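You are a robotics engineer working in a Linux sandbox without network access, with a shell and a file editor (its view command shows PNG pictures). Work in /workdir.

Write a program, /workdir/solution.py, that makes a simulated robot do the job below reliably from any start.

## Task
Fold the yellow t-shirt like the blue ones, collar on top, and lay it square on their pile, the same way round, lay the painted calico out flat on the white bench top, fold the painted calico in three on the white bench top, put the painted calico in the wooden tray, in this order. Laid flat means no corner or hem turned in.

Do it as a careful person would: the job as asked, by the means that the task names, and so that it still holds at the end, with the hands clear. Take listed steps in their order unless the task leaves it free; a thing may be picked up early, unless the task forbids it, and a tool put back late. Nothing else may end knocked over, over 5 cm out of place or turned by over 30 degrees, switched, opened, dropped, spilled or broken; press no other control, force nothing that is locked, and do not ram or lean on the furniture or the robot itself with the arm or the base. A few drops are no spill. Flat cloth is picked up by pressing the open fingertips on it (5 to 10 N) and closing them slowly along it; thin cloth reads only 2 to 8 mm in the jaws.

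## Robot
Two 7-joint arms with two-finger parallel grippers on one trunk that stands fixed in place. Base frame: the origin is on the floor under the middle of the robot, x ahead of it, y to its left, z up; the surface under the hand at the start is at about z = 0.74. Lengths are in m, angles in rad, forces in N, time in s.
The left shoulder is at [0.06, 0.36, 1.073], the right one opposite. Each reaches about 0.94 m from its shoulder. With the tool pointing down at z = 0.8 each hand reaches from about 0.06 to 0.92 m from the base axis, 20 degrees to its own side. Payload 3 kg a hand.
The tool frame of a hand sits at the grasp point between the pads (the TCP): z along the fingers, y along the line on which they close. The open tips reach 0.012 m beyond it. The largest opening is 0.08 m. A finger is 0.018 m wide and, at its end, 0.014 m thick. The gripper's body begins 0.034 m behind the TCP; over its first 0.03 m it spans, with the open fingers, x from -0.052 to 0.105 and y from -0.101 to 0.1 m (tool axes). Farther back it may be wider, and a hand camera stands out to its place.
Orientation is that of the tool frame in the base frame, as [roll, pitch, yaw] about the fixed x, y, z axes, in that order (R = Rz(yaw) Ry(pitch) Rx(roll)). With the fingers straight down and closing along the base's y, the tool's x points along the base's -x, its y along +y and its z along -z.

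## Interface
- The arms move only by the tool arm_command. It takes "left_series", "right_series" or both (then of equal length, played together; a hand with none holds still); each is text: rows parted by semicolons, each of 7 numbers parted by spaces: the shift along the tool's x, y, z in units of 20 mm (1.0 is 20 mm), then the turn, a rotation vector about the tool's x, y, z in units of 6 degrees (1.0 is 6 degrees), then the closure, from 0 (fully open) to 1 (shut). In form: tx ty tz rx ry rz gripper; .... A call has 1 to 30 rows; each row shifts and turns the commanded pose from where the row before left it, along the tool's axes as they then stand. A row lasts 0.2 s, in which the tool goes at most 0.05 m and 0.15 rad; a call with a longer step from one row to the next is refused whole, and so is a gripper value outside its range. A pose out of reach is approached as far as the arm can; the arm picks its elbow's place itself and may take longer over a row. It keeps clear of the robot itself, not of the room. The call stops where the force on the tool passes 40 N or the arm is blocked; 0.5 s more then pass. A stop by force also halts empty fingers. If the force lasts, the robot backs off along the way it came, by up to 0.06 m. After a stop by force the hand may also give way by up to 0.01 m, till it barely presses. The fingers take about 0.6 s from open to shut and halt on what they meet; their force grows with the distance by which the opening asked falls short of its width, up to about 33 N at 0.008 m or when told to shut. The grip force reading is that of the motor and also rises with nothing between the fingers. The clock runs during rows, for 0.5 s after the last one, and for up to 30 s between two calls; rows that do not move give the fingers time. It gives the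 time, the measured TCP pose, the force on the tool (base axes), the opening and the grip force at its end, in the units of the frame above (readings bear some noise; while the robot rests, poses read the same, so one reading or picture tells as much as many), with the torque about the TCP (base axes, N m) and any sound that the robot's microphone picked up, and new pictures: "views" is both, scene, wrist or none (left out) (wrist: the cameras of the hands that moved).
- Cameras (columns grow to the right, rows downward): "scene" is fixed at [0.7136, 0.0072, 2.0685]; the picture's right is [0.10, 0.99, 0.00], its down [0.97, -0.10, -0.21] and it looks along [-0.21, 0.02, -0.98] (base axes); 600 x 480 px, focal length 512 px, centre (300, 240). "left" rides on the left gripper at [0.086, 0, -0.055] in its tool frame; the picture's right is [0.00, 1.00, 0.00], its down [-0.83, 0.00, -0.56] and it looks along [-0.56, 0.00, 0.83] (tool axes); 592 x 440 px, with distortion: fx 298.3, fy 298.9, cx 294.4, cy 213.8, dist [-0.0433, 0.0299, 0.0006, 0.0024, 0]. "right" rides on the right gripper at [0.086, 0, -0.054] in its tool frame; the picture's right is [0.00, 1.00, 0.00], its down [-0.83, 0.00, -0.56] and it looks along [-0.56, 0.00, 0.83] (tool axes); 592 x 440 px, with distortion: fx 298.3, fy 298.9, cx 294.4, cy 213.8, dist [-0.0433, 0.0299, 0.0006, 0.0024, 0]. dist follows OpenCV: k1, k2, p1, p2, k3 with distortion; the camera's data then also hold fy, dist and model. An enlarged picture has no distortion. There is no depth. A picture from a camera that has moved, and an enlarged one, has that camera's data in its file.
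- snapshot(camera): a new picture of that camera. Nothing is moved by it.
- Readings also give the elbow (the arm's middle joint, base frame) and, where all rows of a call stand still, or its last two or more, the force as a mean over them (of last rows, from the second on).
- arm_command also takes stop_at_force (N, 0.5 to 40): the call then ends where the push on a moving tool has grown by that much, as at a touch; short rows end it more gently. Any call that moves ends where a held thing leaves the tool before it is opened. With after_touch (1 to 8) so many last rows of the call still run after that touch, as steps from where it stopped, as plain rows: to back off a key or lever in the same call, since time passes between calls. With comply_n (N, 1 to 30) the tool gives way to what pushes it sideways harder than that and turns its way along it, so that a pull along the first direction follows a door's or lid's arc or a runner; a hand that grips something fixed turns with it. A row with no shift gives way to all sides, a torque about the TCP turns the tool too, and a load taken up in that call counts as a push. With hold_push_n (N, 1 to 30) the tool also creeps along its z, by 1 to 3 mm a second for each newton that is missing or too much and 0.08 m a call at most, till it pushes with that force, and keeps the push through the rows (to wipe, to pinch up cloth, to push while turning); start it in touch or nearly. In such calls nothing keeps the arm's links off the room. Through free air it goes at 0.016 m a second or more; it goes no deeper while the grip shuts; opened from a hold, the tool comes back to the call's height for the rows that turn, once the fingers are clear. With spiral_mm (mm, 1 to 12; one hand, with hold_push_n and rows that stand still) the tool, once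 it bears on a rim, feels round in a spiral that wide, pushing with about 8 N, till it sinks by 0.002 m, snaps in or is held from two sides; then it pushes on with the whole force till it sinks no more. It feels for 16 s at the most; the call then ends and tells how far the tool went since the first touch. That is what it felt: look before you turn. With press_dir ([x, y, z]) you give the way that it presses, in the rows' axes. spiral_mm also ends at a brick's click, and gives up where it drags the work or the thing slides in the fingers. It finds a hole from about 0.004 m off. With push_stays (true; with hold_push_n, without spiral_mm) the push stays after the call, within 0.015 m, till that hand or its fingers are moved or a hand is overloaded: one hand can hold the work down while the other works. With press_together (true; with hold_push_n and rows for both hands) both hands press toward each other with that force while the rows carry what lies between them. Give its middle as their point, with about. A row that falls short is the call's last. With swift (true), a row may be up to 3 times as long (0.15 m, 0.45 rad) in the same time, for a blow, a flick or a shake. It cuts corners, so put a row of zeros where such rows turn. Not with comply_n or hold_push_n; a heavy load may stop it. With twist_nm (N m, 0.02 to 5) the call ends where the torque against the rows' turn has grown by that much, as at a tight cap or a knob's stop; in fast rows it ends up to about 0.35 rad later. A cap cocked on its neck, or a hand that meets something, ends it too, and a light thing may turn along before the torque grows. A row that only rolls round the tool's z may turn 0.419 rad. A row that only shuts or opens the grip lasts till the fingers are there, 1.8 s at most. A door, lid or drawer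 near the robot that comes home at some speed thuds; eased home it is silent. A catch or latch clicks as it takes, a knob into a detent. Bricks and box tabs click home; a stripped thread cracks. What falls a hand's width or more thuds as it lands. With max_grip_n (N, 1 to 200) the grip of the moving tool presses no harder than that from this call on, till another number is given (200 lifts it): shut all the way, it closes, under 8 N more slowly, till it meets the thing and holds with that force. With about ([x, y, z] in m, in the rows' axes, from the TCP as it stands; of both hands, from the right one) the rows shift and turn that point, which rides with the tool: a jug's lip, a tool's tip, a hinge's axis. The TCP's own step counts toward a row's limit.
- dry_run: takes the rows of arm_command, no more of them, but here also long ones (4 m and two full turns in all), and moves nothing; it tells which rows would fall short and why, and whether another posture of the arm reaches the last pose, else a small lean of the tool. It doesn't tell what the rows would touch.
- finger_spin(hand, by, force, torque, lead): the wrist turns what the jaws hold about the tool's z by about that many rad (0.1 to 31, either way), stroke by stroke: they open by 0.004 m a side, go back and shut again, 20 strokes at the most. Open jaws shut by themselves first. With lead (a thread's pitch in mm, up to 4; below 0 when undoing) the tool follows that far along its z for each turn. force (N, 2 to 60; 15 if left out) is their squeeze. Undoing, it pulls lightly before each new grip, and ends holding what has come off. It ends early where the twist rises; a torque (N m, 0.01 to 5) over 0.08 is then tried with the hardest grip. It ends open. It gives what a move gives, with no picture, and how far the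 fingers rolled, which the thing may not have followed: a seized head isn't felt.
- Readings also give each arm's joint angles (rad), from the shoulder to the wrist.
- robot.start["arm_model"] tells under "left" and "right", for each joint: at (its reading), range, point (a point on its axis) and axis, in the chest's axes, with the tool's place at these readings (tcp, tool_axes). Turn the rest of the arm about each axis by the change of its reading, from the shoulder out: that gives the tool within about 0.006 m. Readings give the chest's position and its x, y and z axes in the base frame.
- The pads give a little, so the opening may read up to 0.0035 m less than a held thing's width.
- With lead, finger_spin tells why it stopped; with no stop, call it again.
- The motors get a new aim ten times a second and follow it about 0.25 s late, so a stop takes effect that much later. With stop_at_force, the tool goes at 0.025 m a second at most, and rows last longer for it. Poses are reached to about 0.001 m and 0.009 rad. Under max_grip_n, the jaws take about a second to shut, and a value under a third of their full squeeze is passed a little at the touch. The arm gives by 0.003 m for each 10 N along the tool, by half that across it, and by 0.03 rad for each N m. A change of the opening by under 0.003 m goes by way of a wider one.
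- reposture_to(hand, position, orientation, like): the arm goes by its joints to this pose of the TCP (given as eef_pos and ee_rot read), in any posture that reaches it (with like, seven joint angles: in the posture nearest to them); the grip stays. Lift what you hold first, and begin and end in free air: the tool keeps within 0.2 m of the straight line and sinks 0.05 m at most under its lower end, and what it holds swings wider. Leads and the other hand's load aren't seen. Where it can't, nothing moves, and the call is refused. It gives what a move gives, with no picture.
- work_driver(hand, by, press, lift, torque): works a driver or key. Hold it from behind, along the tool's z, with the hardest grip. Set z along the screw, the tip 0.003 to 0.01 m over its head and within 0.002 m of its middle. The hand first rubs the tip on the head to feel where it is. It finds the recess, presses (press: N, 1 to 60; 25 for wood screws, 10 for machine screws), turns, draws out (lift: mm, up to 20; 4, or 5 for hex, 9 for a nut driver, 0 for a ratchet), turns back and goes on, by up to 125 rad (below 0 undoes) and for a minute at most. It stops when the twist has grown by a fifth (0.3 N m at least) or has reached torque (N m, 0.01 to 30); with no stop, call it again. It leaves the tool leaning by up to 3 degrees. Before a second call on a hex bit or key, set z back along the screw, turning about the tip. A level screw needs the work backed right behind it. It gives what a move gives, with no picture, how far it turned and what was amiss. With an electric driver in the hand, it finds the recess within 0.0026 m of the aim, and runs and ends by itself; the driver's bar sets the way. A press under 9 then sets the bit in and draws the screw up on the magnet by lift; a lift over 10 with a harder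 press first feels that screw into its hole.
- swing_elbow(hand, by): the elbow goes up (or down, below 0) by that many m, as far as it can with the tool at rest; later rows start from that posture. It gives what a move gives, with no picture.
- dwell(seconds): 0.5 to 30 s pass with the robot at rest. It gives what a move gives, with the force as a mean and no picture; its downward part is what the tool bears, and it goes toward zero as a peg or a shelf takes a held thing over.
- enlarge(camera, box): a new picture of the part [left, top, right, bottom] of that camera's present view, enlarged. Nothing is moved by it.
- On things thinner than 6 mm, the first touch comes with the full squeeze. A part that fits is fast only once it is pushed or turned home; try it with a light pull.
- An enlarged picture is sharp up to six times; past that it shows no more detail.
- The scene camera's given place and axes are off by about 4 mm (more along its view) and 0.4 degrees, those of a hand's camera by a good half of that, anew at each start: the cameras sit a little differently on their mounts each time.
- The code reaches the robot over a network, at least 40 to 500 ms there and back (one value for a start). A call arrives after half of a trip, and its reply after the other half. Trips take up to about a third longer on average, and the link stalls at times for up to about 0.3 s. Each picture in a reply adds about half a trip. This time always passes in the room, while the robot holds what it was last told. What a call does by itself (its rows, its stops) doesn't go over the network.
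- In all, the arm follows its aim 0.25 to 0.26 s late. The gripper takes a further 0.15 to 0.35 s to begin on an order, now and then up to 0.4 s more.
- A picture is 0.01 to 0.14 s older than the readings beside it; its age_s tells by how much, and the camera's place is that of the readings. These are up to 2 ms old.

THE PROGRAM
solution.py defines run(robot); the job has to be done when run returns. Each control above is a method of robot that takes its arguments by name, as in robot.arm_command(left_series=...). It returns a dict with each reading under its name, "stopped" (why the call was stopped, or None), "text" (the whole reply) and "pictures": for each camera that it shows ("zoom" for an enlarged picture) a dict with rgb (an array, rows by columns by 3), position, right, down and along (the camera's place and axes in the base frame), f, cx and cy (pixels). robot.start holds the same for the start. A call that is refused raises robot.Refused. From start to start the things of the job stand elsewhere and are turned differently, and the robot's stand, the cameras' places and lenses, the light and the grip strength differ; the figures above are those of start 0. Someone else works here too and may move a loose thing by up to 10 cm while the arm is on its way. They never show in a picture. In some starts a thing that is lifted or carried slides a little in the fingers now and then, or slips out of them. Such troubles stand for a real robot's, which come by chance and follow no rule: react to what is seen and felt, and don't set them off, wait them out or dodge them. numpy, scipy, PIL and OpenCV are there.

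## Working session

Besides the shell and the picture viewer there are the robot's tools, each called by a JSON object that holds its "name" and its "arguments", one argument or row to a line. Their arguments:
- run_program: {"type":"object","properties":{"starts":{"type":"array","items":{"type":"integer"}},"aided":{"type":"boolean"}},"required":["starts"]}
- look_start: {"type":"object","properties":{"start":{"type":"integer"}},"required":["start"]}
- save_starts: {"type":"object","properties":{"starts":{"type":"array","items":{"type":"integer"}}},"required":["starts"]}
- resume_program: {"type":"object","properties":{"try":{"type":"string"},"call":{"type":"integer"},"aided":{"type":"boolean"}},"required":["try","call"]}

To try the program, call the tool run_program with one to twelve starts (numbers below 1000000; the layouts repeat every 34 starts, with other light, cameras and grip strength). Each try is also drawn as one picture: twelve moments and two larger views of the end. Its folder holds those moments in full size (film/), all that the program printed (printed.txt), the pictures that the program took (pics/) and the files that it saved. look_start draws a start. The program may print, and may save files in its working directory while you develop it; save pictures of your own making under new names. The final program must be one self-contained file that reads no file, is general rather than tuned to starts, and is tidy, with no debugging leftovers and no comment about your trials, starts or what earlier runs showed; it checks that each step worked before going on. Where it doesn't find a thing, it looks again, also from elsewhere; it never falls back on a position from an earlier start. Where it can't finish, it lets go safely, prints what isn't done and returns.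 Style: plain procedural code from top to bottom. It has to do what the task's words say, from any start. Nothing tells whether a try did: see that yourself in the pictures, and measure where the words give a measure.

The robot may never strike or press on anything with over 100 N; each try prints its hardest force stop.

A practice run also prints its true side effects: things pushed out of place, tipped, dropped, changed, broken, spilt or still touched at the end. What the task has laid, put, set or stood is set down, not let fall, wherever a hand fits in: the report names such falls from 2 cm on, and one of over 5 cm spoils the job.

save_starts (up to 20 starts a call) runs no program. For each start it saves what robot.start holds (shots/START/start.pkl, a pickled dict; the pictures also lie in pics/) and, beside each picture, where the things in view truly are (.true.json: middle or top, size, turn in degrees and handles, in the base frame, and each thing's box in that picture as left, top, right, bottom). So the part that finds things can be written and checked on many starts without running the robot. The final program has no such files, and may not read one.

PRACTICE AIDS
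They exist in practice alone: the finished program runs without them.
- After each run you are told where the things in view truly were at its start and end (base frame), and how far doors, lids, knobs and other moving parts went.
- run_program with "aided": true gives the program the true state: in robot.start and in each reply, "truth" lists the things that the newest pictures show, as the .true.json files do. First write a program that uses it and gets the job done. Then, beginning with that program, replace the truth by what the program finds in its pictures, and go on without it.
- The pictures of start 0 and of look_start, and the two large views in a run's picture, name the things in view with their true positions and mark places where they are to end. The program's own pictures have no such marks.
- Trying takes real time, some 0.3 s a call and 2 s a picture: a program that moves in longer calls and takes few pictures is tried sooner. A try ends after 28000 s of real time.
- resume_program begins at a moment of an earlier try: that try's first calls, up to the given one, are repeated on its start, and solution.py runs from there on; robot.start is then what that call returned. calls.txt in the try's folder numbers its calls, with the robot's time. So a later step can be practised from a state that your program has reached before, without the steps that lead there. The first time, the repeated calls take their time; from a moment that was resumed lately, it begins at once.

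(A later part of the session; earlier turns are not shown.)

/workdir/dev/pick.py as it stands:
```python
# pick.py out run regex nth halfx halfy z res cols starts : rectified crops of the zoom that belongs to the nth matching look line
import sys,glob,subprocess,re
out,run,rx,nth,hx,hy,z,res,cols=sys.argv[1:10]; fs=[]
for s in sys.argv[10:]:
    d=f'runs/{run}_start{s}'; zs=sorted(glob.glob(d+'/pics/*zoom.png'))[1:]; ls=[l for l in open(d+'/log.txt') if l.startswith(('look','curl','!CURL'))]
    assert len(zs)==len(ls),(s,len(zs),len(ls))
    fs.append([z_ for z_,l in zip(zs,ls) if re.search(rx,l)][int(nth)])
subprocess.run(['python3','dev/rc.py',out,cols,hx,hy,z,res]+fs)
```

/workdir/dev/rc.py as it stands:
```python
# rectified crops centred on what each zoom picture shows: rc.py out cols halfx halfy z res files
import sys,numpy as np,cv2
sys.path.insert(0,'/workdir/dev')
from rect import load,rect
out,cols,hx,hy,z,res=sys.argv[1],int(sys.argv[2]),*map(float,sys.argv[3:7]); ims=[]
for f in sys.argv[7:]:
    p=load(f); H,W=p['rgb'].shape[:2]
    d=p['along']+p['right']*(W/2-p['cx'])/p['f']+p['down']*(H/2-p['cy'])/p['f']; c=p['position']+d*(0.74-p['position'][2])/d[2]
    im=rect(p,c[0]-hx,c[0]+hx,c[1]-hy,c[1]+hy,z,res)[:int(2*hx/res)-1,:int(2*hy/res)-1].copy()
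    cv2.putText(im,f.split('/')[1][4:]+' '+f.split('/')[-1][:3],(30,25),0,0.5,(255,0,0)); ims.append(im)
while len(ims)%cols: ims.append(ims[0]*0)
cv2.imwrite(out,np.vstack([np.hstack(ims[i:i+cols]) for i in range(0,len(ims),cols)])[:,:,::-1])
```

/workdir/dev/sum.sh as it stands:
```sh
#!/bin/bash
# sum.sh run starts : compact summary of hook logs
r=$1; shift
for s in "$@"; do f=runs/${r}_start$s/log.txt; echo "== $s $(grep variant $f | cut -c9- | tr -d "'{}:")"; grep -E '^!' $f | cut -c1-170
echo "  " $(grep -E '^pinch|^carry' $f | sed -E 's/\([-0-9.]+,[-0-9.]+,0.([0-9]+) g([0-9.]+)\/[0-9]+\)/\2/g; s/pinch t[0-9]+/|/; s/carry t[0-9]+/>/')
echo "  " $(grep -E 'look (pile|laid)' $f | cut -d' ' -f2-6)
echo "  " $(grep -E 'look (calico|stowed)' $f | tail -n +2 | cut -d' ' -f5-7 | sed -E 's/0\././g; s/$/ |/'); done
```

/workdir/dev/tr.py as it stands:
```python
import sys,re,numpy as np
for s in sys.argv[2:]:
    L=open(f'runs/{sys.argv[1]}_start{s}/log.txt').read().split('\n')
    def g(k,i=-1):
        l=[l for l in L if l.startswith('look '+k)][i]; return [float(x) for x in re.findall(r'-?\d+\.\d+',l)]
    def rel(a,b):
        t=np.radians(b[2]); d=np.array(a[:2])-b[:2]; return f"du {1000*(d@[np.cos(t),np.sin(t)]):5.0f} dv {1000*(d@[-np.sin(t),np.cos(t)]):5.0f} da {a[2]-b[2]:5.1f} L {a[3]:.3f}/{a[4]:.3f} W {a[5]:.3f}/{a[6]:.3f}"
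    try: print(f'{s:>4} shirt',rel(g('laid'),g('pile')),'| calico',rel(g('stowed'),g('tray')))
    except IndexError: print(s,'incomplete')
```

{"name": "run_program", "arguments": {
  "starts": [5145,5159,5118,5193,5183,5157,5191,5116,5184,5152,5111,5138]
}}

```text
start 5145: the program ran to its end; ended at 371 s after 142 calls; force stops 0; side effects: none; picture: runs/040_start5145/film.png
truly, at the start (base frame, m): yellow t-shirt middle [0.566, 0.044, 0.742]; painted calico middle [0.754, -0.382, 0.741]; white bench top top [0.647, 0.0, 0.74], turned -90.0 degrees; calico tray top [0.517, 0.425, 0.745], turned 0.0 degrees; folded blue t-shirt middle [0.449, -0.383, 0.771], turned -90.0 degrees; folded blue t-shirt middle [0.448, -0.381, 0.75], turned -93.0 degrees; wooden tray middle [0.517, 0.425, 0.752], turned 0.0 degrees
truly, at the end (base frame, m): yellow t-shirt middle [0.44, -0.386, 0.794]; painted calico middle [0.516, 0.423, 0.75]; white bench top top [0.647, 0.0, 0.74], turned -90.0 degrees; calico tray top [0.517, 0.426, 0.745], turned 0.0 degrees
Done.

start 5159: the program ran to its end; ended at 411 s after 161 calls; force stops 0; side effects: none; picture: runs/040_start5159/film.png
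truly, at the start (base frame, m): yellow t-shirt middle [0.561, 0.028, 0.742]; painted calico middle [0.722, -0.416, 0.751]; white bench top top [0.647, 0.0, 0.74], turned -90.0 degrees; calico tray top [0.517, 0.425, 0.745], turned 0.0 degrees; folded blue t-shirt middle [0.448, -0.338, 0.771], turned -90.0 degrees; folded blue t-shirt middle [0.447, -0.336, 0.75], turned -93.0 degrees; wooden tray middle [0.517, 0.425, 0.752], turned 0.0 degrees
truly, at the end (base frame, m): yellow t-shirt middle [0.447, -0.342, 0.794]; painted calico middle [0.502, 0.076, 0.741]; white bench top top [0.647, 0.0, 0.74], turned -90.0 degrees; calico tray top [0.517, 0.425, 0.745], turned 0.0 degrees
Not done: lay the calico flat (it doesn't come to lie flat); fold the calico in three; put the calico in the tray

start 5118: the program ran to its end; ended at 442 s after 165 calls; force stops 0; side effects: none; picture: runs/040_start5118/film.png
truly, at the start (base frame, m): yellow t-shirt middle [0.458, 0.136, 0.742]; painted calico middle [0.694, -0.327, 0.741]; white bench top top [0.547, 0.1, 0.74], turned -90.0 degrees; folded blue t-shirt middle [0.357, -0.261, 0.771], turned -88.0 degrees; folded blue t-shirt middle [0.356, -0.258, 0.75], turned -91.0 degrees; wooden tray middle [0.417, 0.525, 0.752], turned 0.0 degrees
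truly, at the end (base frame, m): yellow t-shirt middle [0.353, -0.262, 0.795]; painted calico middle [0.396, 0.494, 0.752]; white bench top top [0.547, 0.1, 0.74], turned -90.0 degrees; calico tray top [0.417, 0.525, 0.745], turned 0.0 degrees
Done.

start 5193: the program ran to its end; ended at 459 s after 161 calls; force stops 0; side effects: none; picture: runs/040_start5193/film.png
truly, at the start (base frame, m): yellow t-shirt middle [0.561, 0.028, 0.742]; painted calico middle [0.722, -0.416, 0.751]; white bench top top [0.647, 0.0, 0.74], turned -90.0 degrees; calico tray top [0.517, 0.425, 0.745], turned 0.0 degrees; folded blue t-shirt middle [0.448, -0.338, 0.771], turned -90.0 degrees; folded blue t-shirt middle [0.447, -0.336, 0.75], turned -93.0 degrees; wooden tray middle [0.517, 0.425, 0.752], turned 0.0 degrees
truly, at the end (base frame, m): yellow t-shirt middle [0.439, -0.337, 0.794]; painted calico middle [0.505, 0.418, 0.75]; white bench top top [0.647, 0.0, 0.74], turned -90.0 degrees; calico tray top [0.517, 0.425, 0.745], turned 0.0 degrees
Done.

start 5183: the program ran to its end; ended at 391 s after 162 calls; force stops 1, the hardest at 40 N; side effects: none; picture: runs/040_start5183/film.png
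truly, at the start (base frame, m): yellow t-shirt middle [0.578, 0.17, 0.742]; painted calico middle [0.762, -0.272, 0.741]; white bench top top [0.647, 0.15, 0.74], turned -90.0 degrees; calico tray top [0.691, 0.604, 0.745], turned -1.0 degrees; folded blue t-shirt middle [0.455, -0.213, 0.771], turned -89.0 degrees; folded blue t-shirt middle [0.453, -0.21, 0.75], turned -91.0 degrees; wooden tray middle [0.691, 0.604, 0.752], turned -1.0 degrees
truly, at the end (base frame, m): yellow t-shirt middle [0.446, -0.214, 0.795]; painted calico middle [0.672, 0.586, 0.753]; white bench top top [0.647, 0.15, 0.74], turned -90.0 degrees; calico tray top [0.691, 0.604, 0.745], turned -1.0 degrees
Done.

start 5157: the program ran to its end; ended at 429 s after 149 calls; force stops 0; side effects: none; picture: runs/040_start5157/film.png
truly, at the start (base frame, m): yellow t-shirt middle [0.478, 0.07, 0.742]; painted calico middle [0.657, -0.379, 0.741]; white bench top top [0.547, 0.05, 0.74], turned -90.0 degrees; calico tray top [0.474, 0.455, 0.745], turned -177.0 degrees; folded blue t-shirt middle [0.355, -0.3, 0.771], turned -85.0 degrees; folded blue t-shirt middle [0.356, -0.294, 0.75], turned -87.0 degrees; wooden tray middle [0.474, 0.455, 0.752], turned -177.0 degrees
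truly, at the end (base frame, m): yellow t-shirt middle [0.334, -0.3, 0.796]; painted calico middle [0.471, 0.44, 0.751]; white bench top top [0.547, 0.05, 0.74], turned -90.0 degrees; calico tray top [0.474, 0.455, 0.745], turned -177.0 degrees
Done.

start 5191: the program ran to its end; ended at 390 s after 150 calls; force stops 0; side effects: none; picture: runs/040_start5191/film.png
truly, at the start (base frame, m): yellow t-shirt middle [0.478, 0.07, 0.742]; painted calico middle [0.657, -0.379, 0.741]; white bench top top [0.547, 0.05, 0.74], turned -90.0 degrees; calico tray top [0.474, 0.455, 0.745], turned -177.0 degrees; folded blue t-shirt middle [0.355, -0.3, 0.771], turned -85.0 degrees; folded blue t-shirt middle [0.356, -0.294, 0.75], turned -87.0 degrees; wooden tray middle [0.474, 0.455, 0.752], turned -177.0 degrees
truly, at the end (base frame, m): yellow t-shirt middle [0.336, -0.301, 0.794]; painted calico middle [0.478, 0.458, 0.75]; white bench top top [0.547, 0.05, 0.74], turned -90.0 degrees; calico tray top [0.474, 0.455, 0.745], turned -177.0 degrees
Done.

start 5116: the program ran to its end; ended at 458 s after 158 calls; force stops 0; side effects: none; picture: runs/040_start5116/film.png
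truly, at the start (base frame, m): yellow t-shirt middle [0.578, 0.22, 0.742]; painted calico middle [0.744, -0.213, 0.741]; white bench top top [0.647, 0.2, 0.74], turned -90.0 degrees; calico tray top [0.511, 0.655, 0.745], turned 171.0 degrees; folded blue t-shirt middle [0.451, -0.187, 0.771], turned -88.0 degrees; folded blue t-shirt middle [0.45, -0.183, 0.75], turned -90.0 degrees
truly, at the end (base frame, m): yellow t-shirt middle [0.451, -0.188, 0.795]; painted calico middle [0.512, 0.652, 0.749]; white bench top top [0.647, 0.2, 0.74], turned -90.0 degrees; calico tray top [0.511, 0.655, 0.745], turned 171.0 degrees
Done.

start 5184: the program ran to its end; ended at 447 s after 159 calls; force stops 0; side effects: none; picture: runs/040_start5184/film.png
truly, at the start (base frame, m): yellow t-shirt middle [0.578, 0.22, 0.742]; painted calico middle [0.744, -0.213, 0.741]; white bench top top [0.647, 0.2, 0.74], turned -90.0 degrees; calico tray top [0.511, 0.655, 0.745], turned 172.0 degrees; folded blue t-shirt middle [0.451, -0.187, 0.771], turned -88.0 degrees
truly, at the end (base frame, m): yellow t-shirt middle [0.445, -0.185, 0.794]; painted calico middle [0.507, 0.639, 0.75]; white bench top top [0.647, 0.2, 0.74], turned -90.0 degrees; calico tray top [0.511, 0.655, 0.745], turned 171.0 degrees
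Done.

start 5152: the program ran to its end; ended at 363 s after 150 calls; force stops 0; side effects: none; picture: runs/040_start5152/film.png
truly, at the start (base frame, m): yellow t-shirt middle [0.458, 0.136, 0.742]; painted calico middle [0.694, -0.327, 0.741]; white bench top top [0.547, 0.1, 0.74], turned -90.0 degrees; calico tray top [0.417, 0.525, 0.745], turned 0.0 degrees; folded blue t-shirt middle [0.357, -0.261, 0.771], turned -89.0 degrees; folded blue t-shirt middle [0.356, -0.258, 0.75], turned -91.0 degrees; wooden tray middle [0.417, 0.525, 0.752], turned 0.0 degrees
truly, at the end (base frame, m): yellow t-shirt middle [0.345, -0.261, 0.794]; painted calico middle [0.41, 0.515, 0.753]; white bench top top [0.547, 0.1, 0.74], turned -90.0 degrees; calico tray top [0.417, 0.525, 0.745], turned 0.0 degrees
Done.

start 5111: the program ran to its end; ended at 351 s after 149 calls; force stops 0; side effects: none; picture: runs/040_start5111/film.png
truly, at the start (base frame, m): yellow t-shirt middle [0.566, 0.044, 0.742]; painted calico middle [0.754, -0.382, 0.741]; white bench top top [0.647, 0.0, 0.74], turned -90.0 degrees; calico tray top [0.517, 0.425, 0.745], turned 0.0 degrees; folded blue t-shirt middle [0.449, -0.383, 0.771], turned -90.0 degrees; folded blue t-shirt middle [0.448, -0.381, 0.75], turned -93.0 degrees; wooden tray middle [0.517, 0.425, 0.752], turned 0.0 degrees
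truly, at the end (base frame, m): yellow t-shirt middle [0.449, -0.388, 0.796]; painted calico middle [0.517, 0.42, 0.751]; white bench top top [0.647, 0.0, 0.74], turned -90.0 degrees; calico tray top [0.517, 0.426, 0.745], turned 0.0 degrees
Done.

start 5138: the program ran to its end; ended at 411 s after 150 calls; force stops 0; side effects: none; picture: runs/040_start5138/film.png
truly, at the start (base frame, m): yellow t-shirt middle [0.512, 0.134, 0.742]; painted calico middle [0.712, -0.326, 0.741]; white bench top top [0.597, 0.1, 0.74], turned -90.0 degrees; calico tray top [0.467, 0.525, 0.745], turned 0.0 degrees; folded blue t-shirt middle [0.404, -0.272, 0.771], turned -86.0 degrees; folded blue t-shirt middle [0.404, -0.267, 0.75], turned -89.0 degrees; wooden tray middle [0.467, 0.525, 0.752], turned 0.0 degrees
truly, at the end (base frame, m): yellow t-shirt middle [0.406, -0.27, 0.794]; painted calico middle [0.47, 0.518, 0.75]; white bench top top [0.597, 0.1, 0.74], turned -90.0 degrees; calico tray top [0.467, 0.525, 0.745], turned 0.0 degrees
Done.
```

```bash
cd /workdir; A="5145 5159 5118 5193 5183 5157 5191 5116 5184 5152 5111 5138"; bash dev/sum.sh 040 $A | grep -v '^   | '; python3 dev/tr.py 040 5145 5118 5193 5183 5157 5191 5116 5184 5152 5111 5138; sed -n '/laid_packet/,$p' runs/040_start5159/log.txt | grep -v REPOS | cut -c1-150; head -2 runs/040_start5159/log.txt | cut -c1-200
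```

```text
== 5145 
   pile (0.446,-0.379) a-0.7 L0.207/0.209 W0.179/0.181 laid_packet (0.446,-0.384) a-1.9 L0.222/0.225 W0.188/0.198
   L.418/.435 W.267/.282 A.1091 | L.418/.433 W.267/.281 A.1132 | L.415/.427 W.266/.282 A.1122 | L.278/.289 W.271/.278 A.0757 | L.140/.148 W.276/.279 A.0391 | L.140/.148 W.276/.279 A.0391 | L.261/.269 W.151/.155 A.0384 |
== 5159 
   pile (0.449,-0.337) a-1.1 L0.210/0.212 W0.175/0.177 laid_packet (0.460,-0.347) a-6.7 L0.215/0.220 W0.187/0.194
   L.254/.273 W.214/.272 A.0549 | L.303/.309 W.245/.268 A.0719 | L.388/.404 W.258/.284 A.0929 | L.390/.408 W.262/.285 A.0947 | L.413/.434 W.254/.281 A.0991 | L.417/.433 W.256/.276 A.0947 | L.413/.430 W.260/.274 A.0948 | L.381/.413 W.261/.275 A.0919 | L.373/.389 W.252/.265 A.0893 | L.404/.430 W.253/.261 A.0891 | L.412/.431 W.258/.269 A.0979 |
== 5118 
!HAND SURVEY
!CURL 14.9
   pile (0.362,-0.259) a-0.4 L0.203/0.205 W0.174/0.179 laid_packet (0.363,-0.261) a-0.7 L0.216/0.220 W0.170/0.190
   L.420/.435 W.269/.282 A.1147 | L.420/.434 W.268/.283 A.1141 | L.415/.432 W.268/.283 A.1132 | L.277/.289 W.267/.274 A.0744 | L.140/.148 W.273/.276 A.0385 | L.140/.148 W.273/.276 A.0385 | L.270/.276 W.131/.143 A.0315 |
== 5193 
   pile (0.444,-0.335) a-1.1 L0.207/0.208 W0.181/0.183 laid_packet (0.446,-0.341) a-4.3 L0.220/0.223 W0.194/0.205
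   L.271/.281 W.206/.246 A.0543 | L.399/.417 W.254/.280 A.0991 | L.398/.418 W.260/.284 A.1015 | L.414/.428 W.263/.278 A.1100 | L.416/.428 W.263/.279 A.1105 | L.416/.427 W.263/.280 A.1107 | L.277/.287 W.268/.277 A.0747 | L.141/.148 W.277/.280 A.0389 | L.141/.148 W.277/.280 A.0389 | L.260/.271 W.140/.145 A.0357 |
== 5183 
!REACH left  (row 11: joint 1 at its end (1 is at the shoulder); short by 0.027 m and 0.017 rad)
!SEND None t196 l(0.572,-0.116,1.0207 g7.5/19) r(0.584,-0.272,1.0211 g7.5/18)
!CARRY t202 l(0.578,0.125,0.7674 g7.5/19) r(0.573,-0.012,0.7655 g7.4/18)
!SEND stopped in row 10 (left hand): the force on the tool passed its limit at 40 N (the reading t365 l(0.384,0.191,0.7540 g54.4/0)
   pile (0.446,-0.209) a0.2 L0.218/0.221 W0.179/0.181 laid_packet (0.453,-0.212) a0.9 L0.216/0.222 W0.199/0.211
   L.418/.433 W.268/.282 A.1135 | L.418/.432 W.268/.281 A.1133 | L.417/.433 W.267/.281 A.1133 | L.277/.289 W.265/.273 A.0743 | L.139/.148 W.272/.276 A.0384 | L.140/.148 W.272/.276 A.0384 | L.247/.262 W.144/.151 A.0338 |
== 5157 
   pile (0.349,-0.301) a4.8 L0.222/0.224 W0.176/0.178 laid_packet (0.350,-0.305) a-0.7 L0.218/0.220 W0.197/0.206
   L.418/.434 W.267/.282 A.1134 | L.417/.432 W.266/.279 A.1126 | L.416/.430 W.266/.279 A.1123 | L.280/.288 W.267/.278 A.0752 | L.140/.150 W.272/.275 A.0383 | L.140/.149 W.272/.275 A.0382 | L.253/.258 W.137/.143 A.0340 |
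== 5191 
   pile (0.351,-0.299) a4.4 L0.223/0.225 W0.180/0.182 laid_packet (0.350,-0.298) a1.6 L0.216/0.219 W0.191/0.198
   L.418/.428 W.268/.282 A.1129 | L.418/.432 W.267/.280 A.1128 | L.416/.431 W.267/.280 A.1127 | L.277/.288 W.267/.275 A.0745 | L.139/.149 W.272/.276 A.0384 | L.139/.149 W.272/.276 A.0384 | L.263/.269 W.139/.145 A.0357 |
== 5116 
   pile (0.449,-0.182) a1.7 L0.206/0.208 W0.179/0.181 laid_packet (0.461,-0.186) a0.8 L0.224/0.227 W0.192/0.203
   L.336/.408 W.280/.373 A.0943 | L.407/.422 W.265/.278 A.1087 | L.409/.421 W.265/.278 A.1091 | L.290/.295 W.266/.275 A.0769 | L.289/.296 W.265/.274 A.0766 | L.148/.152 W.271/.272 A.0398 | L.148/.151 W.271/.273 A.0398 | L.259/.267 W.148/.153 A.0377 |
== 5184 
   pile (0.448,-0.185) a1.0 L0.211/0.214 W0.180/0.182 laid_packet (0.454,-0.185) a2.6 L0.223/0.226 W0.190/0.198
   L.417/.433 W.268/.281 A.1119 | L.418/.432 W.266/.281 A.1131 | L.414/.431 W.267/.281 A.1125 | L.277/.289 W.265/.275 A.0743 | L.278/.288 W.265/.276 A.0746 | L.139/.147 W.273/.277 A.0384 | L.139/.147 W.273/.277 A.0384 | L.266/.272 W.141/.147 A.0362 |
== 5152 
   pile (0.355,-0.259) a0.4 L0.214/0.217 W0.180/0.181 laid_packet (0.354,-0.264) a1.8 L0.218/0.221 W0.200/0.215
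   L.416/.430 W.267/.280 A.1127 | L.418/.433 W.266/.281 A.1129 | L.417/.432 W.267/.282 A.1130 | L.277/.288 W.266/.274 A.0745 | L.139/.147 W.273/.275 A.0383 | L.139/.147 W.273/.276 A.0383 | L.262/.267 W.133/.142 A.0350 |
== 5111 
!SEND stopped in row 3 (left hand): the force on the tool changed by as much as was asked; the c t19 l(0.651,0.287,0.7766 g37.8/0) r(0.356,0.197,0.7780 g38.0/0)
!PINCH t19 l(0.651,0.287,0.7766 g37.8/0) r(0.356,0.197,0.7780 g38.0/0)
   pile (0.449,-0.381) a-0.8 L0.211/0.212 W0.177/0.178 laid_packet (0.460,-0.395) a-2.6 L0.224/0.227 W0.187/0.190
   L.293/.308 W.269/.277 A.0801 | L.417/.432 W.267/.281 A.1131 | L.415/.428 W.267/.283 A.1127 | L.281/.290 W.269/.279 A.0761 | L.141/.148 W.278/.283 A.0391 | L.141/.148 W.278/.283 A.0391 | L.260/.267 W.135/.140 A.0350 |
== 5138 
   pile (0.416,-0.267) a14.8 L0.182/0.211 W0.180/0.208 laid_packet (0.411,-0.265) a16.3 L0.219/0.230 W0.183/0.193
   L.417/.432 W.267/.281 A.1131 | L.417/.432 W.267/.281 A.1127 | L.414/.427 W.266/.281 A.1117 | L.275/.288 W.266/.273 A.0739 | L.141/.149 W.271/.274 A.0385 | L.141/.149 W.271/.274 A.0385 | L.260/.264 W.138/.149 A.0351 |
5145 shirt du     0 dv    -5 da  -1.2 L 0.222/0.225 W 0.188/0.198 | calico du     1 dv    -0 da  -1.9 L 0.261/0.269 W 0.151/0.155
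5118 shirt du     1 dv    -2 da  -0.3 L 0.216/0.220 W 0.170/0.190 | calico du   -16 dv   -22 da -13.2 L 0.270/0.276 W 0.131/0.143
5193 shirt du     2 dv    -6 da  -3.2 L 0.220/0.223 W 0.194/0.205 | calico du    -8 dv    -6 da  -2.7 L 0.260/0.271 W 0.140/0.145
5183 shirt du     7 dv    -3 da   0.7 L 0.216/0.222 W 0.199/0.211 | calico du   -11 dv   -15 da -12.0 L 0.247/0.262 W 0.144/0.151
5157 shirt du     1 dv    -4 da  -5.5 L 0.218/0.220 W 0.197/0.206 | calico du     0 dv   -12 da  -9.1 L 0.253/0.258 W 0.137/0.143
5191 shirt du    -1 dv     1 da  -2.8 L 0.216/0.219 W 0.191/0.198 | calico du     7 dv     8 da   2.2 L 0.263/0.269 W 0.139/0.145
5116 shirt du    12 dv    -4 da  -0.9 L 0.224/0.227 W 0.192/0.203 | calico du     4 dv    -0 da   1.9 L 0.259/0.267 W 0.148/0.153
5184 shirt du     6 dv    -0 da   1.6 L 0.223/0.226 W 0.190/0.198 | calico du     2 dv   -15 da  -6.1 L 0.266/0.272 W 0.141/0.147
5152 shirt du    -1 dv    -5 da   1.4 L 0.218/0.221 W 0.200/0.215 | calico du    -7 dv    -6 da  -3.2 L 0.262/0.267 W 0.133/0.142
5111 shirt du    11 dv   -14 da  -1.8 L 0.224/0.227 W 0.187/0.190 | calico du     5 dv    -4 da  -2.5 L 0.260/0.267 W 0.135/0.140
5138 shirt du    -4 dv     3 da   1.5 L 0.219/0.230 W 0.183/0.193 | calico du     5 dv     1 da  -3.0 L 0.260/0.264 W 0.138/0.149
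look laid_packet (0.460,-0.347) a-6.7 L0.215/0.220 W0.187/0.194 A0.0392
look calico (0.722,-0.412) a84.7 L0.254/0.273 W0.214/0.272 A0.0549
press t230 r(0.692,0.115,0.7544 g59.9/0)
look calico (0.734,-0.002) a89.3 L0.303/0.309 W0.245/0.268 A0.0719
press t250 l(0.453,0.175,0.7539 g60.2/0) r(0.453,-0.045,0.7539 g59.9/0)
look calico (0.480,0.031) a83.8 L0.388/0.404 W0.258/0.284 A0.0929
press t265 l(0.452,0.174,0.7536 g60.3/0) r(0.452,-0.045,0.7535 g59.9/0)
look calico (0.492,0.069) a90.6 L0.390/0.408 W0.262/0.285 A0.0947
press t280 l(0.397,0.230,0.7540 g29.9/0) r(0.393,-0.135,0.7540 g30.5/0)
look calico (0.484,0.059) a87.9 L0.413/0.434 W0.254/0.281 A0.0991
press t296 l(0.568,0.238,0.7540 g29.3/0) r(0.485,-0.120,0.7537 g30.5/0)
look calico (0.484,0.059) a88.8 L0.417/0.433 W0.256/0.276 A0.0947
edge l 2
edge r 3
pinch t314 l(0.363,0.226,0.7536 g2.5/39) r(0.360,-0.135,0.7538 g2.5/40)
carry t324 l(0.398,0.249,0.7596 g2.5/40) r(0.398,-0.119,0.7591 g2.5/40)
look calico (0.505,0.078) a88.6 L0.413/0.430 W0.260/0.274 A0.0948
press t344 l(0.420,0.250,0.7539 g29.5/0) r(0.416,-0.118,0.7540 g30.0/0)
look calico (0.504,0.094) a88.7 L0.381/0.413 W0.261/0.275 A0.0919
press t360 l(0.595,0.282,0.7540 g29.5/0) r(0.519,-0.076,0.7539 g29.9/0)
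look calico (0.510,0.097) a89.4 L0.373/0.389 W0.252/0.265 A0.0893
press t377 l(0.452,0.176,0.7536 g59.2/0) r(0.453,-0.044,0.7537 g59.8/0)
look calico (0.492,0.050) a89.3 L0.404/0.430 W0.253/0.261 A0.0891
edge l 3
edge r 4
pinch t393 l(0.378,0.212,0.7537 g2.5/41) r(0.374,-0.144,0.7540 g2.3/40)
carry t403 l(0.397,0.249,0.7580 g2.5/41) r(0.398,-0.120,0.7579 g2.3/41)
look calico (0.505,0.078) a89.2 L0.412/0.431 W0.258/0.269 A0.0979
end t411  2105
REPOSTURE left l[-0.11,-0.68,-0.33,2.2,-0.21,1.6,-0.38] r[-0.2,-0.67,-0.27,2.2,-0.16,1.59,-0.42] [-0.59, -0.63, -0.01, 2.21, -0.0, 1.57, -0.6] 1.6 None
warp [ 0.9984  0.0059  0.0135 -0.0059  0.9984  0.0017] {'left': [0.07, 0.13], 'right': [0.1, 0.15], 'scene': [0.07, 0.16]}
```

```bash
cd /workdir && A="5145 5118 5193 5183 5157 5191 5116 5184 5152 5111 5138"; python3 dev/pick.py /tmp/t40.png 040 'curl|CURL' -1 0.2 0.14 0.75 0.0009 4 $A; python3 dev/rc.py /tmp/c40.png 3 0.2 0.27 0.742 0.001 $(ls runs/040_start5159/pics/*zoom.png | tail -9)
```

```text
Traceback (most recent call last):
  File "/workdir/dev/pick.py", line 6, in <module>
    assert len(zs)==len(ls),(s,len(zs),len(ls))
           ^^^^^^^^^^^^^^^^
AssertionError: ('5118', 23, 24)
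```

View /tmp/c40.png

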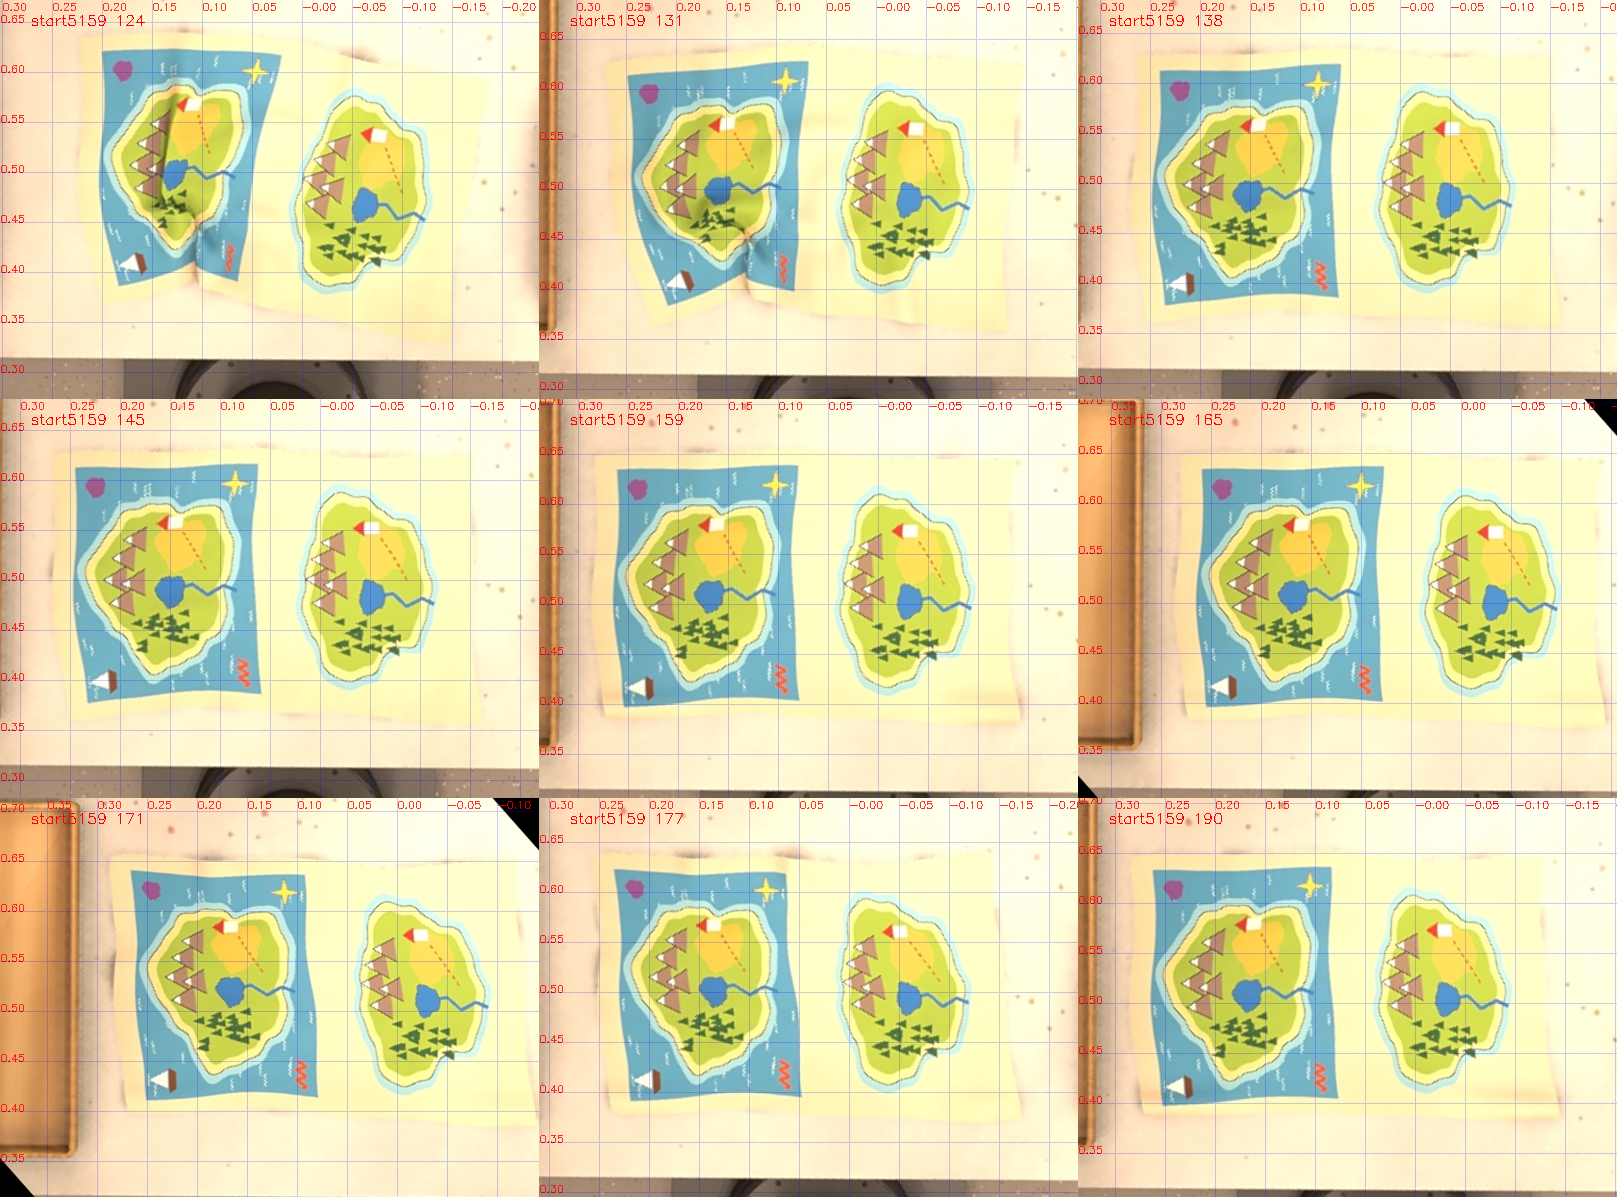

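View /tmp/t40.png

```text
The path /tmp/t40.png does not exist. Please provide a valid path.
```

```bash
cd /workdir
python3 - <<'EOF'
import cv2,glob,numpy as np
ims=[]
for s in (5138,5118,5183):
    f=sorted(glob.glob(f'runs/040_start{s}/pics/*_scene.png'))[2]; im=cv2.imread(f); cv2.putText(im,str(s),(5,20),0,0.7,(0,0,255),2); ims.append(cv2.resize(im,(500,400)))
cv2.imwrite('/tmp/a.png',np.hstack(ims))
EOF
python3 dev/rc.py /tmp/b.png 4 0.2 0.14 0.75 0.00075 $(for s in 5118 5183 5157 5152; do ls runs/040_start$s/pics/*zoom.png | tail -1; done)
python3 - <<'EOF'
import cv2,numpy as np
a,b=cv2.imread('/tmp/a.png'),cv2.imread('/tmp/b.png'); w=max(a.shape[1],b.shape[1]); pad=lambda i:np.pad(i,((0,0),(0,w-i.shape[1]),(0,0)))
cv2.imwrite('/tmp/ab.png',np.vstack([pad(a),pad(b)]))
EOF
head -8 runs/040_start5118/log.txt | cut -c1-150
for d in runs/030_* runs/032_* runs/040_*; do grep -B1 -A1 -m1 -E '^t[0-9]+ l\(0\.[34][0-9]+,0\.[0-9]+,1\.0[0-9]+ g[0-9]\.[0-9]/[1-9]' $d/q.txt | sed -E 's/^t[0-9]+ l\(([^ ]+) .* l\[([^,]+,[^,]+,[^,]+),.*/\1 [\2]/' | tr '\n' ' '; echo ${d:14}; done | sort -t, -k9 | cut -c1-150
```

```text
REPOSTURE left l[-0.06,-0.7,-0.36,2.21,-0.23,1.6,-0.34] r[-0.14,-0.68,-0.31,2.21,-0.19,1.59,-0.4] [-0.59, -0.63, -0.01, 2.21, -0.0, 1.57, -0.6] 1.9 No
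REPOSTURE right l[-0.59,-0.63,-0.01,2.21,-0.0,1.57,-0.6] r[-0.14,-0.68,-0.31,2.21,-0.19,1.59,-0.39] [-0.59, -0.63, -0.01, 2.21, -0.0, 1.57, -0.6] 1.7 
warp [ 0.9977 -0.003   0.0093  0.003   0.9977 -0.0053] {'left': [0.11, 0.17], 'right': [0.14, 0.17], 'scene': [0.21, 0.21]}
!HAND SURVEY
look pile (0.362,-0.259) a-0.4 L0.203/0.205 W0.174/0.179 A0.0345
look tray (0.416,0.520) a0.2 L0.349/0.350 W0.207/0.208 A0.0728
look shirt (0.442,0.131) a1.9 L0.429/0.449 W0.332/0.514 A0.1583
press t46 l(0.682,0.139,0.7548 g60.2/0) r(0.412,0.128,0.7548 g60.3/0)
0.576,0.141,0.7593 [0.08,0.66,0.3] 0.430,0.141,1.0273 [0.4,-0.3,0.13] 0.586,-0.155,1.0185 [0.63,0.54,0.13] 10
0.576,0.122,0.7612 [-0.06,0.72,0.48] 0.429,0.123,1.0268 [0.37,-0.28,0.19] 0.572,-0.116,1.0207 [2.87,-1.18,-1.62] 5183
0.567,0.180,0.7594 [0.04,0.61,0.26] 0.418,0.173,1.0268 [0.29,-0.39,0.19] 0.590,-0.103,1.0182 [0.56,0.46,0.15] 2056
0.567,0.206,0.7590 [-0.09,0.61,0.35] 0.420,0.198,1.0266 [0.22,-0.42,0.2] 0.594,-0.096,1.0199 [2.86,-1.13,-1.66] 2047
0.584,0.109,0.7590 [-0.02,0.74,0.46] 0.437,0.108,1.0255 [-1.37,0.53,2.02] 0.586,-0.312,1.0228 [0.52,1.14,0.86] 5111
0.584,0.106,0.7596 [-0.02,0.74,0.46] 0.436,0.107,1.0257 [-1.36,0.54,2.02] 0.589,-0.271,1.0208 [0.34,1.01,0.9] 5159
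0.578,0.107,0.7602 [-0.02,0.73,0.46] 0.432,0.105,1.0250 [-1.37,0.53,2.03] 0.532,-0.205,1.0199 [0.13,0.76,0.96] 21
0.587,0.120,0.7600 [-0.04,0.73,0.45] 0.440,0.115,1.0272 [-1.4,0.53,2.04] 0.598,-0.178,1.0177 [0.09,0.84,0.94] 2048
0.580,0.110,0.7589 [-0.03,0.73,0.46] 0.432,0.110,1.0269 [-1.4,0.55,2.05] 0.494,-0.214,1.0183 [0.14,0.71,0.96] 2046
0.580,0.114,0.7594 [-0.04,0.73,0.46] 0.430,0.115,1.0248 [-1.4,0.56,2.05] 0.503,-0.188,1.0220 [0.07,0.68,1.0] 5118
0.576,0.106,0.7612 [-0.02,0.72,0.46] 0.429,0.104,1.0279 [-1.38,0.53,2.05] 0.538,-0.191,1.0203 [0.08,0.75,0.98] 3
0.577,0.107,0.7589 [-0.02,0.73,0.45] 0.428,0.106,1.0247 [-1.39,0.54,2.05] 0.592,-0.282,1.0206 [0.38,1.04,0.88] 2071
0.577,0.112,0.7599 [-0.04,0.73,0.46] 0.427,0.103,1.0286 [-1.38,0.55,2.05] 0.594,-0.212,1.0186 [0.17,0.91,0.94] 9
0.585,0.120,0.7590 [-0.04,0.73,0.44] 0.437,0.117,1.0265 [-1.41,0.54,2.05] 0.595,-0.178,1.0209 [0.09,0.83,0.94] 2041
0.576,0.113,0.7600 [-0.03,0.72,0.45] 0.430,0.106,1.0287 [-1.41,0.51,2.07] 0.539,-0.246,1.0187 [0.24,0.83,0.9] 24
0.579,0.118,0.7592 [0.05,0.7,0.37] 0.430,0.116,1.0271 [-1.43,0.54,2.07] 0.587,-0.266,1.0208 [0.32,0.99,0.9] 5193
0.582,0.122,0.7599 [-0.05,0.72,0.45] 0.434,0.115,1.0271 [-1.43,0.52,2.07] 0.596,-0.224,1.0201 [0.21,0.92,0.91] 2057
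0.565,0.113,0.7593 [-0.03,0.7,0.46] 0.420,0.106,1.0240 [-1.41,0.54,2.08] 0.526,-0.293,1.0208 [0.34,0.92,0.9] 2
0.576,0.118,0.7594 [-0.03,0.71,0.45] 0.427,0.114,1.0251 [-1.44,0.54,2.08] 0.586,-0.309,1.0219 [0.51,1.12,0.84] 5145
0.575,0.114,0.7603 [0.08,0.68,0.35] 0.429,0.108,1.0261 [-1.44,0.49,2.09] 0.492,-0.188,1.0215 [0.09,0.63,0.96] 5152
0.585,0.120,0.7603 [0.1,0.69,0.31] 0.439,0.118,1.0265 [-1.5,0.47,2.11] 0.493,-0.163,1.0209 [0.0,0.61,1.02] 12
0.579,0.115,0.7589 [-0.06,0.74,0.48] 0.431,0.111,1.0261 [-1.47,0.48,2.11] 0.541,-0.239,1.0200 [0.23,0.82,0.89] 26
0.581,0.127,0.7606 [0.16,0.66,0.24] 0.434,0.130,1.0296 [-1.5,0.54,2.11] 0.593,-0.139,1.0171 [0.01,0.74,0.93] 15
0.581,0.105,0.7620 [0.06,0.71,0.38] 0.432,0.103,1.0280 [-1.46,0.45,2.12] 0.490,-0.219,1.0205 [0.15,0.7,0.95] 2063
0.580,0.118,0.7599 [-0.07,0.73,0.48] 0.432,0.112,1.0274 [-1.48,0.47,2.12] 0.546,-0.251,1.0197 [0.27,0.85,0.87] 2045
0.583,0.149,0.7599 [0.1,0.66,0.26] 0.435,0.149,1.0268 [-1.55,0.57,2.12] 0.590,-0.139,1.0183 [0.01,0.74,0.94] 2069
0.579,0.113,0.7592 [0.07,0.7,0.36] 0.432,0.112,1.0272 [-1.5,0.46,2.13] 0.484,-0.218,1.0197 [0.15,0.68,0.95] 5191
0.574,0.119,0.7614 [0.09,0.67,0.33] 0.426,0.114,1.0270 [-1.49,0.5,2.13] 0.532,-0.164,1.0192 [0.05,0.64,0.93] 5138
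0.571,0.105,0.7593 [-0.04,0.73,0.48] 0.422,0.108,1.0258 [-1.48,0.49,2.13] 0.535,-0.191,1.0208 [0.1,0.73,0.96] 2044
0.576,0.113,0.7593 [-0.06,0.73,0.48] 0.428,0.110,1.0274 [-1.48,0.48,2.13] 0.543,-0.225,1.0198 [0.2,0.8,0.9] 14
0.577,0.116,0.7603 [0.05,0.69,0.37] 0.432,0.111,1.0271 [-1.49,0.46,2.13] 0.706,-0.164,1.0240 [0.46,1.23,0.76] 2040
0.575,0.134,0.7591 [0.14,0.65,0.25] 0.428,0.134,1.0260 [-1.54,0.54,2.14] 0.588,-0.142,1.0213 [0.02,0.73,0.94] 30
0.578,0.175,0.7589 [0.03,0.63,0.28] 0.431,0.172,1.0258 [-1.63,0.62,2.15] 0.585,-0.107,1.0199 [-0.07,0.68,0.97] 5116
0.573,0.168,0.7613 [-0.14,0.67,0.47] 0.425,0.163,1.0279 [-1.61,0.62,2.16] 0.587,-0.107,1.0197 [-0.08,0.69,0.98] 5184
0.569,0.097,0.7603 [0.13,0.68,0.33] 0.421,0.092,1.0255 [-1.41,0.48,2.1] 0.480,-0.219,1.0240 [0.14,0.69,0.98] 5157
0.570,0.116,0.7599 [-0.02,0.7,0.44] 0.424,0.109,1.0278 [-1.44,0.52,2.1] 0.579,-0.265,1.0200 [0.32,0.96,0.87] 25
```

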